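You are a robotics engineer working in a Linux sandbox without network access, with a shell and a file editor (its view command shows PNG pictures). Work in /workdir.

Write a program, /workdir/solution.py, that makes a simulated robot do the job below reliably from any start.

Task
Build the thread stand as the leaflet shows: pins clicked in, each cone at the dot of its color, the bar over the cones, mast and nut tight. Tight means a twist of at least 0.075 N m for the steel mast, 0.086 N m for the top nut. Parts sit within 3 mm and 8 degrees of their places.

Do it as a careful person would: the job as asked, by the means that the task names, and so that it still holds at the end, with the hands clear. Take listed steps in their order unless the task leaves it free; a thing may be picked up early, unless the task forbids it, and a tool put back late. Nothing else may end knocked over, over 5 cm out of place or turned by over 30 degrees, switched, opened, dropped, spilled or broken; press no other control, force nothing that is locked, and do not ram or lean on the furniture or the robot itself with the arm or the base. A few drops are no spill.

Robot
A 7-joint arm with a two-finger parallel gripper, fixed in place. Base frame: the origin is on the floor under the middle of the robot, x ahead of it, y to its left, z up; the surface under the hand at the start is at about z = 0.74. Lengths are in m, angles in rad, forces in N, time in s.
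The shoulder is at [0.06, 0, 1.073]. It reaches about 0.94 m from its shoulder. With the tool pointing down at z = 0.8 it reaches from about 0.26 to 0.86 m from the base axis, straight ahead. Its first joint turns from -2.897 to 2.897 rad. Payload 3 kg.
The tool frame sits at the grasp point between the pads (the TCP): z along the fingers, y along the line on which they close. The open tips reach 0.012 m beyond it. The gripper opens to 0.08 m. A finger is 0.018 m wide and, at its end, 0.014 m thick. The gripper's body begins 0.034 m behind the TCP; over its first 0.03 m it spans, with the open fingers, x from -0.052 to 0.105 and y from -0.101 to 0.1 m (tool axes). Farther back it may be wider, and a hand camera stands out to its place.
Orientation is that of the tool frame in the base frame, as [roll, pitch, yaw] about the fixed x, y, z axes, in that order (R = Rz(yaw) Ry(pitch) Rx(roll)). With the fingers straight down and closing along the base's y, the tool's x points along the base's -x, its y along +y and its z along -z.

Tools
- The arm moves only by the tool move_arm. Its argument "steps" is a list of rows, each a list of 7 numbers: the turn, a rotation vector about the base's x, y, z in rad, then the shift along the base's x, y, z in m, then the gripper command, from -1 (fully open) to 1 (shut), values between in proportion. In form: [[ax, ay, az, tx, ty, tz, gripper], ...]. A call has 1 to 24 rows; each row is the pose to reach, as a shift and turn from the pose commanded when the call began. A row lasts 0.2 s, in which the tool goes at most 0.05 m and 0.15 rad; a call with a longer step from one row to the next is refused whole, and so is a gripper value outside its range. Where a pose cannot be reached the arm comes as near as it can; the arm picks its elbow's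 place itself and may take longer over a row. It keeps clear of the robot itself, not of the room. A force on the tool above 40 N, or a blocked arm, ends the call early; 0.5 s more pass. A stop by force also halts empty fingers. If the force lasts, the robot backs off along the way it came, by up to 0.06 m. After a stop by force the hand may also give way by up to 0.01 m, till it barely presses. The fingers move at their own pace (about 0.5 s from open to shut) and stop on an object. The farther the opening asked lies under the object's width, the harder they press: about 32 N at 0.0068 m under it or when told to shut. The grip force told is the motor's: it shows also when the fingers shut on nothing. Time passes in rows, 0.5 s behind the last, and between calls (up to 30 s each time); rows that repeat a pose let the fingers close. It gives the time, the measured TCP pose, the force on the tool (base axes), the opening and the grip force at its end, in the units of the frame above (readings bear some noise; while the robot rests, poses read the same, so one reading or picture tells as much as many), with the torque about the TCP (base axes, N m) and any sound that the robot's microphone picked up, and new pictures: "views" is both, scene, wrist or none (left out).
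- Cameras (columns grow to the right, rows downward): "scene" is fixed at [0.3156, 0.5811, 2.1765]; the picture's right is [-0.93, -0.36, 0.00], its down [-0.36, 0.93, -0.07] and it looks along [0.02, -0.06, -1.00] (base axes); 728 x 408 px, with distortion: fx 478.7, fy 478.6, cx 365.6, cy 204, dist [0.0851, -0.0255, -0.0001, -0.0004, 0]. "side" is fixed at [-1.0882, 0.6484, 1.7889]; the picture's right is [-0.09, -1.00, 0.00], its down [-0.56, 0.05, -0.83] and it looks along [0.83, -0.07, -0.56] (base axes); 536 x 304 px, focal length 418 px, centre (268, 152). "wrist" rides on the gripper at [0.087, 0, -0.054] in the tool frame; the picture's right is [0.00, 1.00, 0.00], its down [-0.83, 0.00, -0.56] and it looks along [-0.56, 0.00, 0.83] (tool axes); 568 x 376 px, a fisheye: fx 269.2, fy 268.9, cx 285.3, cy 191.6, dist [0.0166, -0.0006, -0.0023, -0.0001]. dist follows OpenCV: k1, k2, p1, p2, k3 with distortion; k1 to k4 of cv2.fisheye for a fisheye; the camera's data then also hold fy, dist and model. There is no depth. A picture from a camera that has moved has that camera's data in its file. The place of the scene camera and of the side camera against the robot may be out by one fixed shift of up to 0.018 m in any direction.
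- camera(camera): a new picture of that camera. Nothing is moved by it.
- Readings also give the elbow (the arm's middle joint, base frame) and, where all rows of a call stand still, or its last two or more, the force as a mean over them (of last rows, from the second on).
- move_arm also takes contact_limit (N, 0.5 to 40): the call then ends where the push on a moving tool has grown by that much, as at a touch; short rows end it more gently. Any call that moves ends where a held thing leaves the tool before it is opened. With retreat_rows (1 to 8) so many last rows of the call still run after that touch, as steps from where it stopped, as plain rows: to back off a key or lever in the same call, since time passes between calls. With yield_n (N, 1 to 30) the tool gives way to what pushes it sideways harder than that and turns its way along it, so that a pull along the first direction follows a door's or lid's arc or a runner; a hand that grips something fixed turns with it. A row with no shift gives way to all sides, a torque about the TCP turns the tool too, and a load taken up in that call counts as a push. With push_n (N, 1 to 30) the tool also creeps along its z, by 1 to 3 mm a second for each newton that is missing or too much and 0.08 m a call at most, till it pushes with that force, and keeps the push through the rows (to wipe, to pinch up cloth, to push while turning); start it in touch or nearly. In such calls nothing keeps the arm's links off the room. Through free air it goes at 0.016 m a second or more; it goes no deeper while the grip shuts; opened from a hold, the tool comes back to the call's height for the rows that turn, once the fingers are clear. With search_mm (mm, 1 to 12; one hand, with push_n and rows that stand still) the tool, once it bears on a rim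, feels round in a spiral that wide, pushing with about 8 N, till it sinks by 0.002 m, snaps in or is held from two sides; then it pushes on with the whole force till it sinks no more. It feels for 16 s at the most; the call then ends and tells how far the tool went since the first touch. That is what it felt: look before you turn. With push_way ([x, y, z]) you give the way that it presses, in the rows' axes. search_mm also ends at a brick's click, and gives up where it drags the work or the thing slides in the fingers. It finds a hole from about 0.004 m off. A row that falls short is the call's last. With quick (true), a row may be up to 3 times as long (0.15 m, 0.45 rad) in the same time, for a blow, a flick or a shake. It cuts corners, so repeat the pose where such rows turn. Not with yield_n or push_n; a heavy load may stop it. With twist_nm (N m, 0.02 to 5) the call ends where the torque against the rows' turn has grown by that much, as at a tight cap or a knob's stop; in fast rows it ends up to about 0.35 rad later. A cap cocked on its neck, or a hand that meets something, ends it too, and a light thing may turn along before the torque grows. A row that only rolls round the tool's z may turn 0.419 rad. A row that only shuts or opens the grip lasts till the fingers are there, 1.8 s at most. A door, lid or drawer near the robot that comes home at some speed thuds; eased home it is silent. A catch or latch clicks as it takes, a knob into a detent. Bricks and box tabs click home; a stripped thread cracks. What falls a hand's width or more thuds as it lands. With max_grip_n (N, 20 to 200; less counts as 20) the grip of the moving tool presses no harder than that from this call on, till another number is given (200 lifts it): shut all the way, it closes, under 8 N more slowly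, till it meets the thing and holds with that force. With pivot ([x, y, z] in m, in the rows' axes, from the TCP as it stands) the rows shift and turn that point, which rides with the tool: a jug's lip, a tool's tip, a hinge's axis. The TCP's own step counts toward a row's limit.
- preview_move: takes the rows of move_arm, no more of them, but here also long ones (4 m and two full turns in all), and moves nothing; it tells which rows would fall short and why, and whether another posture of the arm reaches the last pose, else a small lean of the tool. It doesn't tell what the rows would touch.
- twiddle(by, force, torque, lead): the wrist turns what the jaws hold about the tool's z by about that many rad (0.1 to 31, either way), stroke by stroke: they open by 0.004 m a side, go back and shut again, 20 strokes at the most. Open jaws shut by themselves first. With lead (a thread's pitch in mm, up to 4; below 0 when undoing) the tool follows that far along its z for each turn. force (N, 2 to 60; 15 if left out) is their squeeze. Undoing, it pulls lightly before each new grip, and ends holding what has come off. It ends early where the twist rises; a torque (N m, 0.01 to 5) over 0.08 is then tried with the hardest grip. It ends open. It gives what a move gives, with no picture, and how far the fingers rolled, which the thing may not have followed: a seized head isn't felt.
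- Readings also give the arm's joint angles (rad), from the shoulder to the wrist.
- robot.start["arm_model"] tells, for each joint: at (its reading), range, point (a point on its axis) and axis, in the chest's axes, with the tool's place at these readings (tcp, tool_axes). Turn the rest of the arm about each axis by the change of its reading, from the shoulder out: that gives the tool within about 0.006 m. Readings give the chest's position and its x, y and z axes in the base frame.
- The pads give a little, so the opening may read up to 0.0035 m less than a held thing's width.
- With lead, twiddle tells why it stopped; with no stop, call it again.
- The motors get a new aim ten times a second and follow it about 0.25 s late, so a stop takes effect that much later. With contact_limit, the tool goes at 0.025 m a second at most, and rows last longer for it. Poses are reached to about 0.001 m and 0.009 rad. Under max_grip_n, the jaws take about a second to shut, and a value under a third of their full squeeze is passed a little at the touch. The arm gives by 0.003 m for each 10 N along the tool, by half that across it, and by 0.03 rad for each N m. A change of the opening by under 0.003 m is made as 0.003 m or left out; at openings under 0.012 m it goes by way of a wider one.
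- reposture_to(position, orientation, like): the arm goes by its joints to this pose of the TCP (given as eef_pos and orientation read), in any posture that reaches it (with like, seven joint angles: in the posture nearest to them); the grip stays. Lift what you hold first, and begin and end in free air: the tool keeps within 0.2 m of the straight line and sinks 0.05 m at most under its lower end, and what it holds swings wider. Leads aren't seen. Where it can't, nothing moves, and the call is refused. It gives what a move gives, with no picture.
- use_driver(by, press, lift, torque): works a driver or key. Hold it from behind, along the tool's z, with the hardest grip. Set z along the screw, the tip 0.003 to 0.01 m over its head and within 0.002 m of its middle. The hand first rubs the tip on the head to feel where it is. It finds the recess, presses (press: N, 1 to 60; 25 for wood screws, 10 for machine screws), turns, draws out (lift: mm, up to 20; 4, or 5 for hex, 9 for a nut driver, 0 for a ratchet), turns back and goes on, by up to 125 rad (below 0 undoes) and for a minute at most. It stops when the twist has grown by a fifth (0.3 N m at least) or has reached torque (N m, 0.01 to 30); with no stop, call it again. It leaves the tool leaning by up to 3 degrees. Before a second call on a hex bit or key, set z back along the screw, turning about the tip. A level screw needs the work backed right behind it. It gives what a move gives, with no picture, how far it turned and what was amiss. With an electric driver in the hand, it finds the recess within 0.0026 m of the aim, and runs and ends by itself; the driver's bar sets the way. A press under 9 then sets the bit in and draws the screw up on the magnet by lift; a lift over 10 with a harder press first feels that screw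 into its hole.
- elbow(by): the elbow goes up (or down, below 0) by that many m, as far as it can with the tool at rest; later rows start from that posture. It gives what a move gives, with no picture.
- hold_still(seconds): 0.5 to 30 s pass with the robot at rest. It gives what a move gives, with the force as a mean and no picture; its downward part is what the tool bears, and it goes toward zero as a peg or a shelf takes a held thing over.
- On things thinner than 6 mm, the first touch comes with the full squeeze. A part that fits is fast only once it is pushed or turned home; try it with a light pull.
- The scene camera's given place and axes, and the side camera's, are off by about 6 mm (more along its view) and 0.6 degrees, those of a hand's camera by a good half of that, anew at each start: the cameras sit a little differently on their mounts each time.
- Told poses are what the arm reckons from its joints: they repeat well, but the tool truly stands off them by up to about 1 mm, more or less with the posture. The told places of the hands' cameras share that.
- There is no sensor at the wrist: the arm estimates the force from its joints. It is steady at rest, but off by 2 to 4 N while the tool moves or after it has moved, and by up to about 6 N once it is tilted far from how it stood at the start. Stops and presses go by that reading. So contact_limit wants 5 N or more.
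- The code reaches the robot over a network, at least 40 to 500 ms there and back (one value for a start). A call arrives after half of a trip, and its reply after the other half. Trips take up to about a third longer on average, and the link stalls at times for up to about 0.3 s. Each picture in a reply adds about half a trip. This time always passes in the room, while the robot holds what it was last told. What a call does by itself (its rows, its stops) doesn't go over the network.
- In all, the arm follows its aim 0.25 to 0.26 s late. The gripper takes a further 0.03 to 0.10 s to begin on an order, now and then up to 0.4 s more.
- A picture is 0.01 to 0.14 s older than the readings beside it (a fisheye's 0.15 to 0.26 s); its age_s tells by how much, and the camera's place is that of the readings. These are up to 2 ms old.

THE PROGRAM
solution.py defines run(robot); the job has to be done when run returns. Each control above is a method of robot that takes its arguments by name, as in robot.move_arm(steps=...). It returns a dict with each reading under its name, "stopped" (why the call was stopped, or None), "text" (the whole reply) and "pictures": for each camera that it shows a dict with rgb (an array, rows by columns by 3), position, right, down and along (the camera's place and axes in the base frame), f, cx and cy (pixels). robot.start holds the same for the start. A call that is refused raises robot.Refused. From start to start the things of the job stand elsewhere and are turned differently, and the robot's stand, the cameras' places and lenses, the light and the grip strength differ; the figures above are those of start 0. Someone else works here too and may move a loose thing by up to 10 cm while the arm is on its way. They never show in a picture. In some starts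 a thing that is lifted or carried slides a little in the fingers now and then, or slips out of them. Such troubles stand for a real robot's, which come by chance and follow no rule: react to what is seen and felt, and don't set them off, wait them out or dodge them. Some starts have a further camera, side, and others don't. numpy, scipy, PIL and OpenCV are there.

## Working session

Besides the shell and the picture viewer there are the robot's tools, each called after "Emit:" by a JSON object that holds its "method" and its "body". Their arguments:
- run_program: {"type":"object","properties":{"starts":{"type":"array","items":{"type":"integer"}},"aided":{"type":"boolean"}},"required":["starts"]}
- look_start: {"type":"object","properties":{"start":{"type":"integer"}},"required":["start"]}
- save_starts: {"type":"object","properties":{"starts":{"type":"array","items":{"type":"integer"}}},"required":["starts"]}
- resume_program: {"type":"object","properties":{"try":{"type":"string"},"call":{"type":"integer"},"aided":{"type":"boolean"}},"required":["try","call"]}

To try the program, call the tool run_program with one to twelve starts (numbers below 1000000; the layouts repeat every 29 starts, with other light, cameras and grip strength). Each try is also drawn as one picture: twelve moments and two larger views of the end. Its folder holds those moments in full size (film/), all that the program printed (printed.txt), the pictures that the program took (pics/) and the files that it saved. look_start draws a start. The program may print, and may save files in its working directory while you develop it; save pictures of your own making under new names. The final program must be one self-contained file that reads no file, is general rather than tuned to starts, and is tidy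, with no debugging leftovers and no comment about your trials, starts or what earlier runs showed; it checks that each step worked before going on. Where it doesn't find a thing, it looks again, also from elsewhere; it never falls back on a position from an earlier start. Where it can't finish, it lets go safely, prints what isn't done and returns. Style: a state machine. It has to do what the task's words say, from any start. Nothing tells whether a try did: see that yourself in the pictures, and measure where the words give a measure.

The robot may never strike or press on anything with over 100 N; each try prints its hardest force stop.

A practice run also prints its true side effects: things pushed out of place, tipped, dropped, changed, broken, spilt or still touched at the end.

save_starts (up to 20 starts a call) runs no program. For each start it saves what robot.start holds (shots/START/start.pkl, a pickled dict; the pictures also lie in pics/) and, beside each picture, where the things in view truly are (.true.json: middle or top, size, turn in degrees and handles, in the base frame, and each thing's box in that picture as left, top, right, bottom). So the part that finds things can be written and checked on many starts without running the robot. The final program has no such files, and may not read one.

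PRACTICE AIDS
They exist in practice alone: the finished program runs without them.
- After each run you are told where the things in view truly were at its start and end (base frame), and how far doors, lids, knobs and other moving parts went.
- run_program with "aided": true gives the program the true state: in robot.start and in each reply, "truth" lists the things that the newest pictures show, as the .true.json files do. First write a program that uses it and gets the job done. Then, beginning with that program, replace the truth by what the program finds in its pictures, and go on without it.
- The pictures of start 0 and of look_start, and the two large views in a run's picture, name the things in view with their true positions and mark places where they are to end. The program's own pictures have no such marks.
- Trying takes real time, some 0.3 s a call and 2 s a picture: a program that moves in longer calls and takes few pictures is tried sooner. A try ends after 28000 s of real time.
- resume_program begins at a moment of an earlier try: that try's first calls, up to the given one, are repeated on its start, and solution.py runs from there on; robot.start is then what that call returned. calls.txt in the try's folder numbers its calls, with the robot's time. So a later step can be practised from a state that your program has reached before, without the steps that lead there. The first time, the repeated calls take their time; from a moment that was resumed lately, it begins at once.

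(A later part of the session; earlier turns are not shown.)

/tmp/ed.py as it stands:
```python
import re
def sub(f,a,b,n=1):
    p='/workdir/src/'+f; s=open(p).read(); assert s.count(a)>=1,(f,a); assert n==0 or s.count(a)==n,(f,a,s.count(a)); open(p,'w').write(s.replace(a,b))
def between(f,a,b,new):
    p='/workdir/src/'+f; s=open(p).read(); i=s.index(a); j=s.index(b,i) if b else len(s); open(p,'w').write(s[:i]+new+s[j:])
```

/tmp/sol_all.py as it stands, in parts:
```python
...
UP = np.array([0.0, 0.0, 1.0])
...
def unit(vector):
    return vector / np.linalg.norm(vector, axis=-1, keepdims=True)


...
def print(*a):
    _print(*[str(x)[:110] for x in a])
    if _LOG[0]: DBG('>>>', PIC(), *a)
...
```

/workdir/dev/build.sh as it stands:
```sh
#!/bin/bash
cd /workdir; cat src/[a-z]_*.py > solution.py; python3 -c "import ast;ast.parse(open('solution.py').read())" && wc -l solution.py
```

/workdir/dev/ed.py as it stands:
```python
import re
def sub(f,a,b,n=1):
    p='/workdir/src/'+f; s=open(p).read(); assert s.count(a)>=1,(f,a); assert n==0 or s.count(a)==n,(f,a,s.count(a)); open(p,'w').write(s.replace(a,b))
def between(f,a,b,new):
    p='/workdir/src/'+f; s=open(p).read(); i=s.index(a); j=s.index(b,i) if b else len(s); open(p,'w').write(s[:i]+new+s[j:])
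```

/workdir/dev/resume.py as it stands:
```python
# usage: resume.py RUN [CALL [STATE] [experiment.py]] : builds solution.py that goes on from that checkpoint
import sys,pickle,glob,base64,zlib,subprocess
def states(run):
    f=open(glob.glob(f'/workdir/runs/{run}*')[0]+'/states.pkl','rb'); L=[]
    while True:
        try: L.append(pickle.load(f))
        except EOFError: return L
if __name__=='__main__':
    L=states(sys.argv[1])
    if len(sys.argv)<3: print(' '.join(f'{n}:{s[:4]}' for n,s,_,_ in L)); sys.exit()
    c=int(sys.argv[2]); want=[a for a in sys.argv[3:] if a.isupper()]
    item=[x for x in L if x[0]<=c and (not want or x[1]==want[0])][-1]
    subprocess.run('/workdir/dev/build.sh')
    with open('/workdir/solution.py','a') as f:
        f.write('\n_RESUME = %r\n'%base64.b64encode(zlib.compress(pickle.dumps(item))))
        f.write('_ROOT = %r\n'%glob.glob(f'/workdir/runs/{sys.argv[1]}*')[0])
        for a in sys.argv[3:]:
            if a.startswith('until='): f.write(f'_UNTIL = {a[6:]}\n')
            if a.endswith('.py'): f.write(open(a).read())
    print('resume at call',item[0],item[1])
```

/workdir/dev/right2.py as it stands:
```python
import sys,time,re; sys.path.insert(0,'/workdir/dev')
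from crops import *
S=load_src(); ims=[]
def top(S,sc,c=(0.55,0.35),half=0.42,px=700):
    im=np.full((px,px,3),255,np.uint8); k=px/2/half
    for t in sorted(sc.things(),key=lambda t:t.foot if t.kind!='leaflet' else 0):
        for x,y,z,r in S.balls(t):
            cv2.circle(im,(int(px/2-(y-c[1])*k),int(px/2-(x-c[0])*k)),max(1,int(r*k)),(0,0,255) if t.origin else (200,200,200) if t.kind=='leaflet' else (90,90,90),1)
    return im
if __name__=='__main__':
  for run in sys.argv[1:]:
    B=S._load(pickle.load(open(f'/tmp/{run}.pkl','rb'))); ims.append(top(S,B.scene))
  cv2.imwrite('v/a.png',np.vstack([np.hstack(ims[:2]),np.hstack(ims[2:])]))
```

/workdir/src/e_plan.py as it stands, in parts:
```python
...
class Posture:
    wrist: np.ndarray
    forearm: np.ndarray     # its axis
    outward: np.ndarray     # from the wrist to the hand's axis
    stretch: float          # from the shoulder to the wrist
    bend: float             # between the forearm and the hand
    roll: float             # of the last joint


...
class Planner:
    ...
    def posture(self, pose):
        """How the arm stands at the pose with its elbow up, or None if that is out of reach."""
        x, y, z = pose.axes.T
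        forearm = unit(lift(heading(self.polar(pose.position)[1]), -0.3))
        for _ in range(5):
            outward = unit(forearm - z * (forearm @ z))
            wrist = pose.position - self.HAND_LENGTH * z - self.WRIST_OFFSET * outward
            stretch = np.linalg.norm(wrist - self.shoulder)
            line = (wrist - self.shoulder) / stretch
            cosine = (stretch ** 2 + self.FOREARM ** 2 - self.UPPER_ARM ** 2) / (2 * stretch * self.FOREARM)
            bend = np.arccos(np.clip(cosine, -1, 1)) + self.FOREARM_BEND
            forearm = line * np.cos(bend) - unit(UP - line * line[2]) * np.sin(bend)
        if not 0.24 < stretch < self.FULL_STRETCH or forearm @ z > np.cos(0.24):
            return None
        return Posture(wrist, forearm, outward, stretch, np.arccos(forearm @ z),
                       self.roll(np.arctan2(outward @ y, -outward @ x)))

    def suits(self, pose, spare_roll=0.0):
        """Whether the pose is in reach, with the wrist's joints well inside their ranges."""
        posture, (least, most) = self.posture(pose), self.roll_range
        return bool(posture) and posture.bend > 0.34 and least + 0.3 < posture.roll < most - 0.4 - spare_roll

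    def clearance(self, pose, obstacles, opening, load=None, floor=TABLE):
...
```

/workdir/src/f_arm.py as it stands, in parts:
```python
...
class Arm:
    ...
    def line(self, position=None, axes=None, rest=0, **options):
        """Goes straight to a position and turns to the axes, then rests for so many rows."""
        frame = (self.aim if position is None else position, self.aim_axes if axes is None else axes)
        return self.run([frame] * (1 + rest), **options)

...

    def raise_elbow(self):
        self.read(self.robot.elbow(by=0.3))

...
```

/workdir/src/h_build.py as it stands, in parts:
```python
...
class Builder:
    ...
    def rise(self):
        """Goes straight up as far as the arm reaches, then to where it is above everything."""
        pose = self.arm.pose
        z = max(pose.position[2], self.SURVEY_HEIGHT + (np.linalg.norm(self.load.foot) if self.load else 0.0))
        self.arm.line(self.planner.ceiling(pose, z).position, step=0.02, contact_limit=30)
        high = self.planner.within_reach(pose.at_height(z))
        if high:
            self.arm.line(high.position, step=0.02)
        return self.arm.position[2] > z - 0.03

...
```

```bash
cd /workdir && python3 - <<'E'
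import pickle,glob
s=pickle.load(open(sorted(glob.glob('shots/*/start.pkl'))[0],'rb')); print(s['arm_model']['range'])
E
cut -c1-170 runs/037_start5/debug.txt | grep -v "^survey\|short c\|out of reach" | sed -n 38,120p; cat dev/right3.py
```

```text
[[-2.86234, 2.86234], [-1.72788, 1.72788], [-2.86234, 2.86234], [0.10472, 3.03687], [-2.86234, 2.86234], [-0.57596, 3.12414], [-3.64774, 2.07694]]
>>> c672/p61 set_down: stopped on the way (the arm fell short)
   ** unwind [ 0.07  1.23  1.62  1.14 -1.52  2.19 -3.64]
   ** unwound [ 0.07  1.24  1.65  1.14 -1.54  2.21 -3.65]
>>> c676/p61 set_down: no free way for the arm
   ** unwind [ 0.06  1.23  1.66  1.13 -1.52  2.22 -3.64]
   ** unwound [ 0.07  1.21  1.66  1.11 -1.52  2.23 -3.65]
>>> c680/p61 set_down: no free way for the arm
   ** unwind [ 0.06  1.2   1.66  1.1  -1.51  2.23 -3.65]
   ** unwound [ 0.06  1.21  1.69  1.1  -1.53  2.25 -3.64]
   ** unwind [ 0.07  1.2   1.68  1.09 -1.53  2.25 -3.64]
   ** unwound [ 0.06  1.2   1.69  1.09 -1.52  2.26 -3.64]
   ** unwind [ 0.06  1.19  1.69  1.09 -1.51  2.26 -3.64]
   ** unwound [ 0.07  1.21  1.73  1.07 -1.55  2.29 -3.64]
>>> c691/p61 set_down: stopped on the way (the arm fell short)
   ** unwind [ 0.07  1.19  1.73  1.05 -1.54  2.3  -3.64]
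   ** unwound [ 0.07  1.18  1.73  1.04 -1.53  2.3  -3.64]
   ** unwind [ 0.07  1.18  1.73  1.04 -1.53  2.31 -3.64]
   ** unwound [ 0.08  1.16  1.73  1.01 -1.52  2.32 -3.65]
   ** unwind [ 0.07  1.16  1.73  1.02 -1.51  2.31 -3.64]
   ** unwound [ 0.07  1.15  1.73  1.   -1.51  2.32 -3.64]
>>> c702/p61 set_down: stopped on the way (the arm fell short)
   ** unwind [ 0.08  1.17  1.78  0.99 -1.55  2.35 -3.64]
   ** unwound [ 0.09  1.16  1.78  0.98 -1.55  2.35 -3.64]
   ** unwind [ 0.09  1.16  1.77  0.98 -1.55  2.35 -3.64]
   ** unwound [ 0.09  1.15  1.77  0.96 -1.55  2.36 -3.65]
   ** unwind [ 0.09  1.15  1.77  0.96 -1.55  2.36 -3.65]
   ** unwound [ 0.11  1.18  1.84  0.95 -1.62  2.4  -3.65]
>>> c713/p61 set_down: stopped on the way (the arm fell short)
   ** unwind [ 0.1   1.14  1.79  0.94 -1.56  2.38 -3.65]
   ** unwound [ 0.09  1.14  1.8   0.95 -1.55  2.37 -3.64]
   ** unwind [ 0.1   1.14  1.8   0.94 -1.55  2.37 -3.64]
   ** refused
   ** unwound [ 0.1   1.13  1.79  0.93 -1.55  2.38 -3.64]
   ** unwind [ 0.1   1.12  1.79  0.93 -1.55  2.38 -3.65]
   ** unwound [ 0.48 -0.07  0.12  1.86  0.01  1.04 -0.01]
>>> c728/p61 set_down: stopped on the way (the arm fell short)
   ** unwind [ 0.28  0.97  0.33  0.47  0.85  2.05 -1.64]
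   ** unwound [ 0.42 -0.06  0.24  1.76  0.02  1.14 -0.01]
   ** unwind [ 0.31  0.97  0.22  0.48  0.94  2.08 -1.68]
   ** unwound [ 0.54 -0.07  0.12  1.79  0.01  1.11 -0.  ]
>>> c743/p61 set_down: stopped on the way (the arm fell short)
   ** unwind [ 0.26  0.93  0.36  0.55  0.83  2.02 -1.67]
   ** unwound [ 0.61 -0.06  0.05  1.76  0.01  1.14 -0.01]
   ** unwind [ 0.37  0.99  0.03  0.44  1.09  2.12 -1.69]
   ** unwound [ 0.64 -0.07  0.03  1.8   0.    1.11 -0.  ]
>>> c758/p61 set_down: stopped on the way (the arm fell short)
   ** unwind [ 0.29  0.94  0.27  0.51  0.9   2.05 -1.67]
   ** unwound [ 0.5  -0.07  0.16  1.76  0.01  1.14 -0.01]
   ** unwind [ 0.33  0.93  0.16  0.54  0.98  2.06 -1.71]
   ** unwound [ 0.58 -0.06  0.08  1.79  0.01  1.12 -0.  ]
>>> c773/p61 set_down: stopped on the way (the arm fell short)
>>> c785/p61 Not done: 1 x cone, 1 x bar, 1 x nut
import sys,time,re; sys.path.insert(0,'/workdir/dev')
from right2 import *
# random single drops in saved scenes: what is planned
rng=np.random.default_rng(int(sys.argv[1])); S.CHOSEN=lambda *a:None; ims=[]
def scenes():
    for run in ('035_start16','035_start20','035_start21','035_start22'):
        def make(run=run):
            B=S._load(pickle.load(open(f'/tmp/{run}.pkl','rb'))); sc=B.scene
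            for t in sc.kit:
                if t.kind=='cone': t.colour=t.colour+sc.white
            sc.dots={x:c+sc.white for x,c in sc.dots.items()}; return B
        yield run,make
def step(B,t):
    sc=B.scene
    for d in (0,0.002,0.005):
        B.planner.daring=d
        how='right' if B.plan_righting(t) else 'clear' if B.plan_clearing(t,0.0) else 'drag' if B.plan_drag(t,0.0) else 'NONE'
        if how!='NONE': break
    else: return how,None
    j=B.job; txt=how+('(d%d)'%(d*1e3) if d else '')+str(np.degrees([j.pick.tilt,j.place.tilt,S.wrap(j.pick.yaw-t.yaw)]).round().astype(int).tolist())
    if how!='right':
        o=j.thing; n=o.rested(o.middle[:2]+(j.place.position-j.pick.position)[:2],S.TABLE,o.yaw,o.lean); sc.loose[sc.loose.index(o)]=n
        return txt,n if o is t else t
    if j.station is not None: return txt+'BASE',None
    L=S.Load.of(t,j.pick.position,j.pick.axes); ax=j.place.axes@L.axes[:,2]; mid=j.place.position+j.place.axes@L.foot+ax*S.HEIGHT[t.kind]/2
    if ax[2]>0.5: return txt+'UP%.0f'%np.degrees(np.arccos(min(ax[2],1))),None
    n=t.rested(mid[:2],S.TABLE,np.arctan2(ax[1],ax[0]),S.LYING[t.kind]); sc.loose[sc.loose.index(t)]=n
    return txt,n
for run,make in scenes():
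  for kind in sys.argv[2:]:
    B=make(); sc=B.scene
    sc.loose=[S.replace(t) for t in sc.kit]; B.scene=sc=sc.ahead(kind); B.foreseen=list(sc.loose)
    for k in range(rng.integers(len(S.PLACES[kind]))):
        x=sc.open_places(kind)[0]; sc.loose.remove(sc.candidates(kind,x)[0]); sc.fitted.append((kind,x))
    part=[t for t in sc.loose if t.kind==kind and sc.wanted(t)][0]; sc.loose.remove(part)
    for _ in range(1000):
        s=rng.uniform(0,1); xy=part.xy*(1-s)+s*sc.base.xy+rng.normal(0,0.05,2); fl=float(sc.floor(xy))
        t=S.replace(part,origin=part).rested(xy,fl,rng.uniform(-3.14,3.14),S.LYING[kind] if kind!='nut' else np.pi); o=sc.obstacles()
        if fl<0.77 and S.room(t,o[o[:,2]>fl])>0 and sc.on_table(t): break
    sc.loose.append(t); t0=time.time(); o=o[o[:,2]>fl]; out=[run[-2:],kind,xy.round(2),fl,'room %.0f'%(1e3*S.room(t,o))]
    for k in range(4):
        txt,t=step(B,t); out.append(txt)
        if t is None: break
    if t is not None or txt=='NONE': ims.append(top(S,sc,xy,0.25,330)); pickle.dump(S._dump(B),open(f'/tmp/hard{sys.argv[1]}_{len(ims)}.pkl','wb'))
    print(*out,'%.0fs'%(time.time()-t0),flush=True)
ims+=[np.zeros((330,330,3),np.uint8)]*(5-len(ims)%5)
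cv2.imwrite(f'v/h{sys.argv[1]}.png',np.vstack([np.hstack(ims[i:i+5]) for i in range(0,len(ims),5)]))
```

```bash
cd /workdir && cat > /tmp/e10.py <<'E'
import sys; sys.path.insert(0,'/workdir/dev')
from ed import *
sub('e_plan.py','''    bend: float             # between the forearm and the hand
''','''    twist: float            # of the forearm
    bend: float             # between the forearm and the hand
''')
sub('e_plan.py','''        if not 0.24 < stretch < self.FULL_STRETCH or forearm @ z > np.cos(0.24):
            return None
        return Posture(wrist, forearm, outward, stretch, np.arccos(forearm @ z),
                       self.roll(np.arctan2(outward @ y, -outward @ x)))
''','''        twist, bend = np.arccos(np.clip([unit(np.cross(forearm, z)) @ unit(np.cross(UP, line)), forearm @ z], -1, 1))
        if not 0.24 < stretch < self.FULL_STRETCH or twist > 1.9 or bend < 0.24:
            return None
        roll = self.roll(np.arctan2(outward @ y, -outward @ x))
        return Posture(wrist, forearm, outward, stretch, twist, bend, roll)
''')
sub('e_plan.py','''        return bool(posture) and posture.bend > 0.34 and least + 0.3 < posture.roll < most - 0.4 - spare_roll
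''','''        return (bool(posture) and posture.twist < 1.6 and posture.bend > 0.34
                and least + 0.3 < posture.roll < most - 0.4 - spare_roll)
''')
sub('f_arm.py','''    def raise_elbow(self):''','''    def ease_wrist(self):
        """Turns the last joint back from the end of its range, where it would hold up the whole arm."""
        least, most = self.robot.start["arm_model"]["range"][6]
        if not least + 0.1 < self.joints[6] < most - 0.1:
            back = np.clip(self.joints[6], least + 0.5, most - 0.5) - self.joints[6]
            self.line(axes=self.axes @ Rotation.from_euler("z", back).as_matrix())

    def raise_elbow(self):''')
sub('h_build.py','''        pose = self.arm.pose
        z = max(pose.position[2], self.SURVEY''','''        self.arm.ease_wrist()
        pose = self.arm.pose
        z = max(pose.position[2], self.SURVEY''')
E
python3 /tmp/e10.py; python3 dev/resume.py 037_start5; grep -n "arm_model" src/*.py
```

```text
543:CHOO 543:DRAG 555:RECO 559:SURV 580:SEEK 586:CHOO 586:PICK 595:SET_ 605:RECO 608:SURV 639:SEEK 644:CHOO 644:PICK 653:SET_ 661:RECO 663:SET_ 672:RECO 674:SET_ 676:RECO 678:SET_ 680:RECO 682:SET_ 691:RECO 693:SET_ 702:RECO 704:SET_ 713:RECO 715:SET_ 728:RECO 730:SET_ 743:RECO 745:SET_ 758:RECO 760:SET_ 773:RECO 773:FINI
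src/e_plan.py:177:        model = start["arm_model"]
src/f_arm.py:146:        least, most = self.robot.start["arm_model"]["range"][6]
```

```bash
cd /workdir && cat > /tmp/e11.py <<'E'
import sys; sys.path.insert(0,'/workdir/dev')
from ed import *
sub('f_arm.py','def ease_wrist(self):','def ease_wrist(self, least, most):')
sub('f_arm.py','''        least, most = self.robot.start["arm_model"]["range"][6]
''','')
sub('h_build.py','self.arm.ease_wrist()','self.arm.ease_wrist(*self.planner.roll_range)')
E
python3 /tmp/e11.py; python3 dev/resume.py 037_start5 644 CHOOSE
```

```text
2517 solution.py
resume at call 644 CHOOSE
```

Emit:
{"method": "resume_program", "body": {"try": "037_start5", "call": 644}}

```text
start 5: the program ran to its end; ended at 2887 s after 250 calls; force stops 0; side effects: none; picture: runs/038_start5/film.png
truly, at the start (base frame, m): thread stand base middle [0.347, 0.488, 0.754], turned -45.0 degrees; felt pad middle [-0.058, 0.769, 0.744], turned 58.0 degrees; cone holder middle [0.386, 0.581, 0.756], turned 28.0 degrees; yellow thread cone middle [0.659, 0.161, 0.796], turned 62.0 degrees; felt pad middle [0.014, 0.561, 0.744], turned 149.0 degrees; cone holder middle [0.468, 0.512, 0.756], turned -118.0 degrees; green thread cone middle [0.552, 0.306, 0.796], turned 2.0 degrees; felt pad middle [0.282, 0.789, 0.744], turned 96.0 degrees; cone holder middle [0.381, 0.327, 0.756], turned 90.0 degrees; red thread cone middle [0.444, 0.232, 0.796], turned -180.0 degrees; felt pad middle [0.067, 0.673, 0.744], turned -12.0 degrees; cone holder middle [0.413, 0.641, 0.756], turned 119.0 degrees; blue thread cone middle [0.601, 0.428, 0.796], turned 11.0 degrees; thread guide bar middle [0.198, 0.438, 0.745], turned -35.0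 degrees; spool pin middle [0.249, 0.689, 0.788], turned -40.0 degrees; spool pin middle [0.216, 0.716, 0.788], turned -40.0 degrees
truly, at the end (base frame, m): thread stand base middle [0.346, 0.488, 0.754], turned -45.0 degrees; felt pad middle [0.307, 0.526, 0.758], turned 22.0 degrees; yellow thread cone middle [0.259, 0.576, 0.818], turned 117.0 degrees; felt pad middle [0.435, 0.4, 0.758], turned 124.0 degrees; cone holder middle [0.434, 0.399, 0.778], turned 167.0 degrees; green thread cone middle [0.307, 0.527, 0.818], turned -23.0 degrees; felt pad middle [0.257, 0.576, 0.758], turned 129.0 degrees; red thread cone middle [0.386, 0.449, 0.818], turned 115.0 degrees; felt pad middle [0.385, 0.449, 0.758], turned -87.0 degrees; blue thread cone middle [0.434, 0.399, 0.818], turned 67.0 degrees; thread guide bar middle [0.346, 0.488, 0.964], turned -49.0 degrees; steel mast middle [0.346, 0.488, 0.866], turned -65.0 degrees; top nut middle [0.346, 0.488, 0.978], turned 75.0 degrees
carry: the cone slipped out of the fingers
The stand is built.
```

```bash
cd /workdir && cut -c1-170 runs/038_start5/debug.txt | grep -v "^survey" | head -64
```

```text
== cone None from [0.57 0.34] r 0.62 tilt -30/64 lean 94 merit 0.12 rel 57 -> 101 [0.6  0.19]
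  there True c646/p1
  at [ 0.2  -0.34  0.01] swivel 19
  grip 0.0381 35.0 c652/p2
   ** steer 4 c660/p2 [-2.9, -1.0, -1.0] stopped in row 2: the force on the tool changed by as much as was asked; the commanded pos
  over [ 0.15 -0.24  3.9 ] swivel 5
  lowered [ 0.31 -0.61  3.9 ] 
   ** unwind [ 0.16  0.74 -0.13  1.73  1.    1.54 -2.58]
   ** unwound [ 0.47  0.12 -0.15  1.71  0.02  1.31 -0.01]
== cone 0.125 from [0.6  0.19] r 0.57 tilt 0/0 lean 0 merit 0.93 rel 41 -> 48 
  seen [-0.64  0.18]
  there True c704/p33
  at [-0.09 -0.4   0.2 ] swivel 2
  grip 0.0378 34.5 c710/p34
   !! 712 move_arm None stopped in row 6: the held thing left the tool; the commanded pose is now the measured one
>>> c713/p34 carry: the cone slipped out of the fingers
   ** unwind [ 0.43  0.2  -0.1   2.11  0.03  0.83 -0.73]
   ** unwound [ 0.43  0.12 -0.1   1.72  0.01  1.31 -0.01]
  seek cone [((0.65), [0.698, 0.201, 0.761]), ((0.44), [0.693, 0.203, 0.761]), ((0.43), [0.687, 0.198, 0.777])]
  refit 0.51 ([0.6972, 0.2006, 0.7613], ([ 5.64, 94.19]))
  close c756/p67
== cone None from [0.64 0.2 ] r 0.61 tilt -25/63 lean 94 merit 0.27 rel -13 -> 101 [0.6  0.19]
  there True c758/p68
  at [0.09 0.53 0.11] swivel 18
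  grip 0.0392 35.1 c764/p69
  over [0.06 0.26 2.32] swivel -4
  lowered [ 0.26 -0.54 -0.18] 
   ** unwind [-0.02  0.72  0.09  1.75  0.88  1.43 -2.52]
   ** unwound [0.32 0.12 0.02 1.71 0.   1.31 0.  ]
== cone 0.125 from [0.61 0.18] r 0.58 tilt 0/0 lean 0 merit 0.94 rel 31 -> 48 
  seen [-0.6   0.34]
  there True c814/p99
  at [0.34 0.39 0.1 ] swivel 3
  grip 0.0392 34.5 c820/p100
  base 4 [-0.89  0.19  0.06]
  arrive c823/p101 0.0392
  over [-0.07  0.2   2.3 ] swivel -2
  lowered [ -0.86   0.59 -67.6 ] 
  base 4 [ 0.33 -0.43  0.07]
  sits [-0.73  0.41]
  done c835/p102 2630.3 
== bar 0.0 from [0.2  0.44] r 0.46 tilt -16/-16 lean 0 merit 0.83 rel 73 -> 75 
  seen [1.43 1.01]
  there True c838/p104
  at [ 0.26  0.18 -0.12] swivel -7
  grip 0.0175 35.8 c844/p105
  base 4 [ 0.1   0.15 -0.01]
  arrive c846/p106 0.0175
  over [0.03 0.   3.5 ] swivel -4
  lowered [  0.13   0.3  -19.8 ] 
  base 4 [0.31 0.27 0.04]
  done c858/p107 2673.0 skew -0.0
== nut 0.0 from [0.36 0.27] r 0.40 tilt -12/-12 lean 0 merit 0.68 rel 7 -> 25 
  seen [-0.17  1.28]
  redness 0.5752 12
  there True c862/p110
  at [-0.2  0.4 -0.4] swivel -2
  grip 0.0269 35.1 c868/p111
  base 4 [-0.34  0.06  0.03]
  arrive c871/p112 0.0266
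  over [-0.61 -0.73  2.2 ] swivel -5
  lowered [ 0.11  0.27 -3.9 ] 
  quarter 5.8022 None
  twiddle 0.9884 16.232 None None
```

```bash
cd /workdir && dev/build.sh
```

```text
2517 solution.py
```

Emit:
{"method": "run_program", "body": {"starts": [13,10,14,15,16,20,21,22]}}

```text
start 13: the program ran to its end; ended at 2102 s after 705 calls; force stops 0; side effects: none; picture: runs/039_start13/film.png
truly, at the start (base frame, m): thread stand base middle [0.576, 0.402, 0.754], turned -44.0 degrees; felt pad middle [0.319, 0.477, 0.744], turned 67.0 degrees; cone holder middle [0.667, 0.463, 0.756], turned -33.0 degrees; yellow thread cone middle [0.78, 0.138, 0.796], turned -43.0 degrees; felt pad middle [0.231, 0.555, 0.744], turned 19.0 degrees; cone holder middle [0.783, 0.346, 0.756], turned 143.0 degrees; green thread cone middle [0.701, 0.186, 0.796], turned -57.0 degrees; felt pad middle [0.183, 0.632, 0.744], turned -148.0 degrees; cone holder middle [0.624, 0.102, 0.756], turned -38.0 degrees; red thread cone middle [0.578, 0.144, 0.796], turned -43.0 degrees; felt pad middle [0.51, 0.75, 0.744], turned 75.0 degrees; cone holder middle [0.337, 0.357, 0.756], turned -131.0 degrees; blue thread cone middle [0.754, 0.257, 0.796], turned -36.0 degrees; thread guide bar middle [0.484, 0.315, 0.745], turned -53.0 degrees; spool pin middle [0.392, 0.628, 0.788], turned -46.0 degrees; spool pin middle [0.363, 0.659, 0.788], turned -46.0 degrees
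truly, at the end (base frame, m): thread stand base middle [0.576, 0.401, 0.754], turned -44.0 degrees; felt pad middle [0.537, 0.439, 0.758], turned 154.0 degrees; cone holder middle [0.486, 0.489, 0.778], turned 48.0 degrees; yellow thread cone middle [0.486, 0.489, 0.818], turned -38.0 degrees; felt pad middle [0.666, 0.315, 0.758], turned -145.0 degrees; cone holder middle [0.666, 0.315, 0.778], turned 103.0 degrees; green thread cone middle [0.537, 0.44, 0.818], turned -72.0 degrees; felt pad middle [0.615, 0.364, 0.758], turned 131.0 degrees; cone holder middle [0.615, 0.363, 0.778], turned 18.0 degrees; red thread cone middle [0.615, 0.363, 0.818], turned -87.0 degrees; felt pad middle [0.486, 0.489, 0.758], turned 41.0 degrees; cone holder middle [0.537, 0.44, 0.778], turned -15.0 degrees; blue thread cone middle [0.666, 0.315, 0.818], turned -71.0 degrees; thread guide bar middle [0.576, 0.402, 0.964], turned -47.0 degrees; spool pin middle [0.616, 0.363, 0.787], turned -90.0 degrees; spool pin middle [0.666, 0.314, 0.787], turned -128.0 degrees
pick: the mast slipped out of the fingers
carry: the pad has slid in the fingers
carry: the pad has slid in the fingers
The stand is built.

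start 10: the program ran to its end; ended at 1748 s after 587 calls; force stops 1, the hardest at 40 N; side effects: none; picture: runs/039_start10/film.png
truly, at the start (base frame, m): thread stand base middle [0.523, 0.452, 0.754], turned -45.0 degrees; felt pad middle [0.25, 0.461, 0.744], turned 140.0 degrees; cone holder middle [0.281, 0.609, 0.756], turned -51.0 degrees; yellow thread cone middle [0.751, 0.21, 0.796], turned -22.0 degrees; felt pad middle [0.393, 0.417, 0.744], turned -148.0 degrees; cone holder middle [0.709, 0.464, 0.756], turned 0.0 degrees; green thread cone middle [0.655, 0.274, 0.796], turned -101.0 degrees; felt pad middle [0.185, 0.628, 0.744], turned 57.0 degrees; cone holder middle [0.517, 0.318, 0.756], turned -137.0 degrees; red thread cone middle [0.602, 0.143, 0.796], turned -16.0 degrees; felt pad middle [0.448, 0.729, 0.744], turned 121.0 degrees; cone holder middle [0.556, 0.214, 0.756], turned 1.0 degrees; blue thread cone middle [0.759, 0.386, 0.796], turned -158.0 degrees; thread guide bar middle [0.386, 0.333, 0.745], turned -42.0 degrees; spool pin middle [0.412, 0.639, 0.788], turned -45.0 degrees; spool pin middle [0.382, 0.669, 0.788], turned -45.0 degrees
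truly, at the end (base frame, m): thread stand base middle [0.524, 0.452, 0.754], turned -45.0 degrees; felt pad middle [0.485, 0.491, 0.758], turned -156.0 degrees; cone holder middle [0.613, 0.363, 0.778], turned -85.0 degrees; yellow thread cone middle [0.437, 0.541, 0.818], turned -8.0 degrees; felt pad middle [0.563, 0.412, 0.758], turned 147.0 degrees; cone holder middle [0.562, 0.412, 0.778], turned -70.0 degrees; green thread cone middle [0.487, 0.491, 0.818], turned -107.0 degrees; felt pad middle [0.613, 0.363, 0.758], turned 113.0 degrees; cone holder middle [0.486, 0.491, 0.778], turned -4.0 degrees; red thread cone middle [0.563, 0.412, 0.818], turned -131.0 degrees; felt pad middle [0.436, 0.54, 0.758], turned -27.0 degrees; cone holder middle [0.436, 0.54, 0.778], turned 16.0 degrees; blue thread cone middle [0.614, 0.362, 0.818], turned -113.0 degrees; thread guide bar middle [0.524, 0.452, 0.964], turned -45.0 degrees; spool pin middle [0.485, 0.491, 0.787], turned 68.0 degrees; spool pin middle [0.562, 0.412, 0.787], turned -88.0 degrees
inspect: the holder is no longer where it was
The stand is built.

start 14: the program ran to its end; ended at 2321 s after 700 calls; force stops 0; side effects: none; picture: runs/039_start14/film.png
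truly, at the start (base frame, m): thread stand base middle [0.448, 0.335, 0.754], turned -48.0 degrees; felt pad middle [0.132, 0.495, 0.744], turned -124.0 degrees; cone holder middle [0.569, 0.453, 0.756], turned -82.0 degrees; yellow thread cone middle [0.731, 0.053, 0.796], turned -127.0 degrees; felt pad middle [0.24, 0.478, 0.744], turned -95.0 degrees; cone holder middle [0.346, 0.293, 0.756], turned -93.0 degrees; green thread cone middle [0.627, 0.143, 0.796], turned -70.0 degrees; felt pad middle [0.415, 0.75, 0.744], turned 92.0 degrees; cone holder middle [0.196, 0.391, 0.756], turned -111.0 degrees; red thread cone middle [0.557, 0.098, 0.796], turned 34.0 degrees; felt pad middle [0.181, 0.724, 0.744], turned 138.0 degrees; cone holder middle [0.599, 0.393, 0.756], turned 137.0 degrees; blue thread cone middle [0.692, 0.26, 0.796], turned -16.0 degrees; thread guide bar middle [0.319, 0.233, 0.745], turned -47.0 degrees; spool pin middle [0.454, 0.571, 0.788], turned -31.0 degrees; spool pin middle [0.418, 0.593, 0.788], turned -31.0 degrees
truly, at the end (base frame, m): thread stand base middle [0.448, 0.334, 0.754], turned -48.0 degrees; felt pad middle [0.364, 0.426, 0.758], turned -142.0 degrees; cone holder middle [0.486, 0.294, 0.778], turned -139.0 degrees; yellow thread cone middle [0.364, 0.425, 0.818], turned -104.0 degrees; felt pad middle [0.486, 0.294, 0.758], turned 148.0 degrees; cone holder middle [0.364, 0.427, 0.778], turned -21.0 degrees; green thread cone middle [0.411, 0.375, 0.818], turned -58.0 degrees; felt pad middle [0.533, 0.242, 0.758], turned 154.0 degrees; cone holder middle [0.411, 0.375, 0.778], turned -149.0 degrees; red thread cone middle [0.485, 0.294, 0.818], turned -34.0 degrees; felt pad middle [0.411, 0.375, 0.758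], turned 120.0 degrees; cone holder middle [0.533, 0.242, 0.778], turned 40.0 degrees; blue thread cone middle [0.532, 0.242, 0.818], turned -63.0 degrees; thread guide bar middle [0.448, 0.335, 0.964], turned -47.0 degrees; spool pin middle [0.364, 0.427, 0.787], turned -82.0 degrees; spool pin middle [0.532, 0.242, 0.787], turned -84.0 degrees
carry: the pin slipped out of the fingers
inspect: a rack is no longer where it was
carry: the pad has slid in the fingers
carry: the pad has slid in the fingers
The stand is built.

start 15: the program ran to its end; ended at 2216 s after 705 calls; force stops 0; side effects: none; picture: runs/039_start15/film.png
truly, at the start (base frame, m): thread stand base middle [0.505, 0.317, 0.754], turned -45.0 degrees; felt pad middle [0.269, 0.436, 0.744], turned 61.0 degrees; cone holder middle [0.317, 0.374, 0.756], turned -126.0 degrees; yellow thread cone middle [0.713, 0.068, 0.796], turned 110.0 degrees; felt pad middle [0.15, 0.646, 0.744], turned -18.0 degrees; cone holder middle [0.202, 0.499, 0.756], turned -35.0 degrees; green thread cone middle [0.635, 0.126, 0.796], turned 105.0 degrees; felt pad middle [0.366, 0.508, 0.744], turned 9.0 degrees; cone holder middle [0.456, 0.213, 0.756], turned -39.0 degrees; red thread cone middle [0.556, 0.035, 0.796], turned -103.0 degrees; felt pad middle [0.313, 0.768, 0.744], turned -45.0 degrees; cone holder middle [0.649, 0.405, 0.756], turned 121.0 degrees; blue thread cone middle [0.755, 0.324, 0.796], turned 63.0 degrees; thread guide bar middle [0.359, 0.217, 0.745], turned -39.0 degrees; spool pin middle [0.465, 0.547, 0.788], turned -60.0 degrees; spool pin middle [0.444, 0.583, 0.788], turned -60.0 degrees
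truly, at the end (base frame, m): thread stand base middle [0.505, 0.317, 0.754], turned -45.0 degrees; felt pad middle [0.417, 0.406, 0.758], turned 66.0 degrees; cone holder middle [0.593, 0.229, 0.778], turned 159.0 degrees; yellow thread cone middle [0.417, 0.406, 0.818], turned 30.0 degrees; felt pad middle [0.544, 0.278, 0.758], turned -20.0 degrees; cone holder middle [0.544, 0.278, 0.778], turned -161.0 degrees; green thread cone middle [0.467, 0.354, 0.818], turned 100.0 degrees; felt pad middle [0.466, 0.356, 0.758], turned 51.0 degrees; cone holder middle [0.417, 0.406, 0.778], turned 16.0 degrees; red thread cone middle [0.545, 0.277, 0.818], turned 152.0 degrees; felt pad middle [0.593, 0.228, 0.758], turned 74.0 degrees; cone holder middle [0.467, 0.356, 0.778], turned 129.0 degrees; blue thread cone middle [0.593, 0.227, 0.818], turned 8.0 degrees; thread guide bar middle [0.505, 0.317, 0.964], turned -45.0 degrees; spool pin middle [0.544, 0.278, 0.787], turned -57.0 degrees; spool pin middle [0.467, 0.356, 0.787], turned -53.0 degrees
carry: the holder slipped out of the fingers
carry: the cone slipped out of the fingers
The stand is built.

start 16: the program ran to its end; ended at 4448 s after 1197 calls; force stops 0; side effects: none; picture: runs/039_start16/film.png
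truly, at the start (base frame, m): thread stand base middle [0.593, 0.318, 0.754], turned -41.0 degrees; felt pad middle [0.273, 0.473, 0.744], turned -52.0 degrees; cone holder middle [0.357, 0.465, 0.756], turned 40.0 degrees; yellow thread cone middle [0.823, 0.004, 0.796], turned -33.0 degrees; felt pad middle [0.207, 0.666, 0.744], turned 52.0 degrees; cone holder middle [0.761, 0.199, 0.756], turned -124.0 degrees; green thread cone middle [0.791, 0.134, 0.796], turned 32.0 degrees; felt pad middle [0.565, 0.539, 0.744], turned -136.0 degrees; cone holder middle [0.606, 0.479, 0.756], turned 116.0 degrees; red thread cone middle [0.706, 0.067, 0.796], turned 94.0 degrees; felt pad middle [0.274, 0.603, 0.744], turned -127.0 degrees; cone holder middle [0.375, 0.387, 0.756], turned -7.0 degrees; blue thread cone middle [0.852, 0.233, 0.796], turned -108.0 degrees; thread guide bar middle [0.469, 0.209, 0.745], turned -50.0 degrees; spool pin middle [0.507, 0.599, 0.788], turned -27.0 degrees; spool pin middle [0.47, 0.618, 0.788], turned -27.0 degrees
truly, at the end (base frame, m): thread stand base middle [0.592, 0.318, 0.754], turned -41.0 degrees; felt pad middle [0.686, 0.236, 0.758], turned 136.0 degrees; cone holder middle [0.633, 0.283, 0.778], turned -60.0 degrees; yellow thread cone middle [0.497, 0.401, 0.818], turned -4.0 degrees; felt pad middle [0.55, 0.355, 0.758], turned 21.0 degrees; cone holder middle [0.55, 0.355, 0.778], turned 175.0 degrees; green thread cone middle [0.55, 0.355, 0.818], turned 20.0 degrees; felt pad middle [0.633, 0.282, 0.758], turned -136.0 degrees; cone holder middle [0.497, 0.401, 0.778], turned -157.0 degrees; red thread cone middle [0.634, 0.283, 0.818], turned 13.0 degrees; felt pad middle [0.498, 0.401, 0.758], turned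 -88.0 degrees; cone holder middle [0.685, 0.236, 0.778], turned -146.0 degrees; blue thread cone middle [0.686, 0.236, 0.818], turned -39.0 degrees; thread guide bar middle [0.592, 0.318, 0.964], turned 135.0 degrees; spool pin middle [0.55, 0.354, 0.787], turned 77.0 degrees; spool pin middle [0.633, 0.282, 0.787], turned 27.0 degrees
carry: the pad has slid in the fingers
carry: the pad has slid in the fingers
carry: the pad slipped out of the fingers
choose: no pad is to be seen
choose: no pad is to be seen
The stand is built.

start 20: the program ran to its end; ended at 1656 s after 526 calls; force stops 0; side effects: none; picture: runs/039_start20/film.png
truly, at the start (base frame, m): thread stand base middle [0.657, 0.398, 0.754], turned 135.0 degrees; felt pad middle [0.563, 0.269, 0.744], turned 53.0 degrees; cone holder middle [0.294, 0.424, 0.756], turned -88.0 degrees; yellow thread cone middle [0.788, 0.065, 0.796], turned 20.0 degrees; felt pad middle [0.142, 0.525, 0.744], turned 156.0 degrees; cone holder middle [0.385, 0.466, 0.756], turned 36.0 degrees; green thread cone middle [0.728, 0.185, 0.796], turned -49.0 degrees; felt pad middle [0.467, 0.391, 0.744], turned 54.0 degrees; cone holder middle [0.49, 0.29, 0.756], turned 118.0 degrees; red thread cone middle [0.601, 0.088, 0.796], turned -69.0 degrees; felt pad middle [0.218, 0.652, 0.744], turned -150.0 degrees; cone holder middle [0.598, 0.193, 0.756], turned -150.0 degrees; blue thread cone middle [0.812, 0.213, 0.796], turned 61.0 degrees; thread guide bar middle [0.441, 0.235, 0.745], turned -50.0 degrees; spool pin middle [0.452, 0.598, 0.788], turned -50.0 degrees; spool pin middle [0.425, 0.63, 0.788], turned -50.0 degrees
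truly, at the end (base frame, m): thread stand base middle [0.657, 0.398, 0.754], turned 135.0 degrees; felt pad middle [0.697, 0.359, 0.758], turned -21.0 degrees; cone holder middle [0.746, 0.309, 0.778], turned 105.0 degrees; yellow thread cone middle [0.746, 0.31, 0.818], turned 15.0 degrees; felt pad middle [0.619, 0.437, 0.758], turned 140.0 degrees; cone holder middle [0.696, 0.359, 0.778], turned -21.0 degrees; green thread cone middle [0.697, 0.359, 0.818], turned -23.0 degrees; felt pad middle [0.746, 0.309, 0.758], turned -101.0 degrees; cone holder middle [0.619, 0.437, 0.778], turned 153.0 degrees; red thread cone middle [0.62, 0.437, 0.818], turned 6.0 degrees; felt pad middle [0.569, 0.486, 0.758], turned -126.0 degrees; cone holder middle [0.569, 0.485, 0.778], turned -106.0 degrees; blue thread cone middle [0.568, 0.486, 0.818], turned 36.0 degrees; thread guide bar middle [0.658, 0.398, 0.964], turned 133.0 degrees; spool pin middle [0.746, 0.309, 0.787], turned 149.0 degrees; spool pin middle [0.696, 0.359, 0.787], turned -83.0 degrees
The stand is built.

start 21: the program ran to its end; ended at 1925 s after 604 calls; force stops 0; side effects: none; picture: runs/039_start21/film.png
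truly, at the start (base frame, m): thread stand base middle [0.473, 0.455, 0.754], turned -50.0 degrees; felt pad middle [0.456, 0.711, 0.744], turned -5.0 degrees; cone holder middle [0.116, 0.536, 0.756], turned -1.0 degrees; yellow thread cone middle [0.754, 0.089, 0.796], turned -141.0 degrees; felt pad middle [0.139, 0.684, 0.744], turned 69.0 degrees; cone holder middle [0.312, 0.456, 0.756], turned 171.0 degrees; green thread cone middle [0.635, 0.212, 0.796], turned 42.0 degrees; felt pad middle [0.548, 0.607, 0.744], turned -6.0 degrees; cone holder middle [0.255, 0.533, 0.756], turned 164.0 degrees; red thread cone middle [0.547, 0.18, 0.796], turned -52.0 degrees; felt pad middle [0.033, 0.714, 0.744], turned -108.0 degrees; cone holder middle [0.417, 0.332, 0.756], turned -124.0 degrees; blue thread cone middle [0.68, 0.303, 0.796], turned -121.0 degrees; thread guide bar middle [0.336, 0.311, 0.745], turned 131.0 degrees; spool pin middle [0.331, 0.688, 0.788], turned -43.0 degrees; spool pin middle [0.3, 0.717, 0.788], turned -43.0 degrees
truly, at the end (base frame, m): thread stand base middle [0.473, 0.454, 0.754], turned -50.0 degrees; felt pad middle [0.393, 0.55, 0.758], turned -145.0 degrees; cone holder middle [0.553, 0.358, 0.778], turned -22.0 degrees; yellow thread cone middle [0.393, 0.55, 0.818], turned -81.0 degrees; felt pad middle [0.509, 0.412, 0.758], turned -25.0 degrees; cone holder middle [0.393, 0.55, 0.778], turned -119.0 degrees; green thread cone middle [0.438, 0.497, 0.818], turned 102.0 degrees; felt pad middle [0.554, 0.358, 0.758], turned 164.0 degrees; cone holder middle [0.509, 0.412, 0.778], turned 54.0 degrees; red thread cone middle [0.509, 0.411, 0.818], turned -142.0 degrees; felt pad middle [0.438, 0.496, 0.758], turned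 -57.0 degrees; cone holder middle [0.438, 0.496, 0.778], turned -13.0 degrees; blue thread cone middle [0.553, 0.358, 0.818], turned -42.0 degrees; thread guide bar middle [0.473, 0.454, 0.964], turned 129.0 degrees; spool pin middle [0.438, 0.496, 0.787], turned 67.0 degrees; spool pin middle [0.554, 0.358, 0.787], turned -156.0 degrees
fit: the pad did not find its place
carry: the pad has slid in the fingers
inspect: the holder is no longer where it was
The stand is built.

start 22: the program ran to its end; ended at 1662 s after 514 calls; force stops 0; side effects: none; picture: runs/039_start22/film.png
truly, at the start (base frame, m): thread stand base middle [0.577, 0.363, 0.754], turned -42.0 degrees; felt pad middle [0.23, 0.522, 0.744], turned -40.0 degrees; cone holder middle [0.391, 0.311, 0.756], turned 146.0 degrees; yellow thread cone middle [0.815, 0.02, 0.796], turned 159.0 degrees; felt pad middle [0.129, 0.624, 0.744], turned 178.0 degrees; cone holder middle [0.244, 0.405, 0.756], turned -17.0 degrees; green thread cone middle [0.712, 0.147, 0.796], turned -173.0 degrees; felt pad middle [0.519, 0.649, 0.744], turned 113.0 degrees; cone holder middle [0.623, 0.498, 0.756], turned -104.0 degrees; red thread cone middle [0.6, 0.168, 0.796], turned 63.0 degrees; felt pad middle [0.367, 0.487, 0.744], turned 54.0 degrees; cone holder middle [0.627, 0.012, 0.756], turned 161.0 degrees; blue thread cone middle [0.793, 0.188, 0.796], turned -119.0 degrees; thread guide bar middle [0.413, 0.219, 0.745], turned -46.0 degrees; spool pin middle [0.456, 0.562, 0.788], turned -45.0 degrees; spool pin middle [0.426, 0.592, 0.788], turned -45.0 degrees
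truly, at the end (base frame, m): thread stand base middle [0.576, 0.363, 0.754], turned -42.0 degrees; felt pad middle [0.669, 0.279, 0.758], turned 138.0 degrees; cone holder middle [0.536, 0.399, 0.778], turned -155.0 degrees; yellow thread cone middle [0.484, 0.445, 0.818], turned -153.0 degrees; felt pad middle [0.618, 0.326, 0.758], turned 145.0 degrees; cone holder middle [0.669, 0.279, 0.778], turned 161.0 degrees; green thread cone middle [0.536, 0.399, 0.818], turned 126.0 degrees; felt pad middle [0.483, 0.446, 0.758], turned -17.0 degrees; cone holder middle [0.483, 0.446, 0.778], turned -66.0 degrees; red thread cone middle [0.617, 0.326, 0.818], turned 21.0 degrees; felt pad middle [0.536, 0.399, 0.758], turned 132.0 degrees; cone holder middle [0.617, 0.326, 0.778], turned -51.0 degrees; blue thread cone middle [0.669, 0.279, 0.818], turned -131.0 degrees; thread guide bar middle [0.577, 0.362, 0.964], turned 134.0 degrees; spool pin middle [0.483, 0.446, 0.787], turned -81.0 degrees; spool pin middle [0.669, 0.279, 0.787], turned 153.0 degrees
The stand is built.
```

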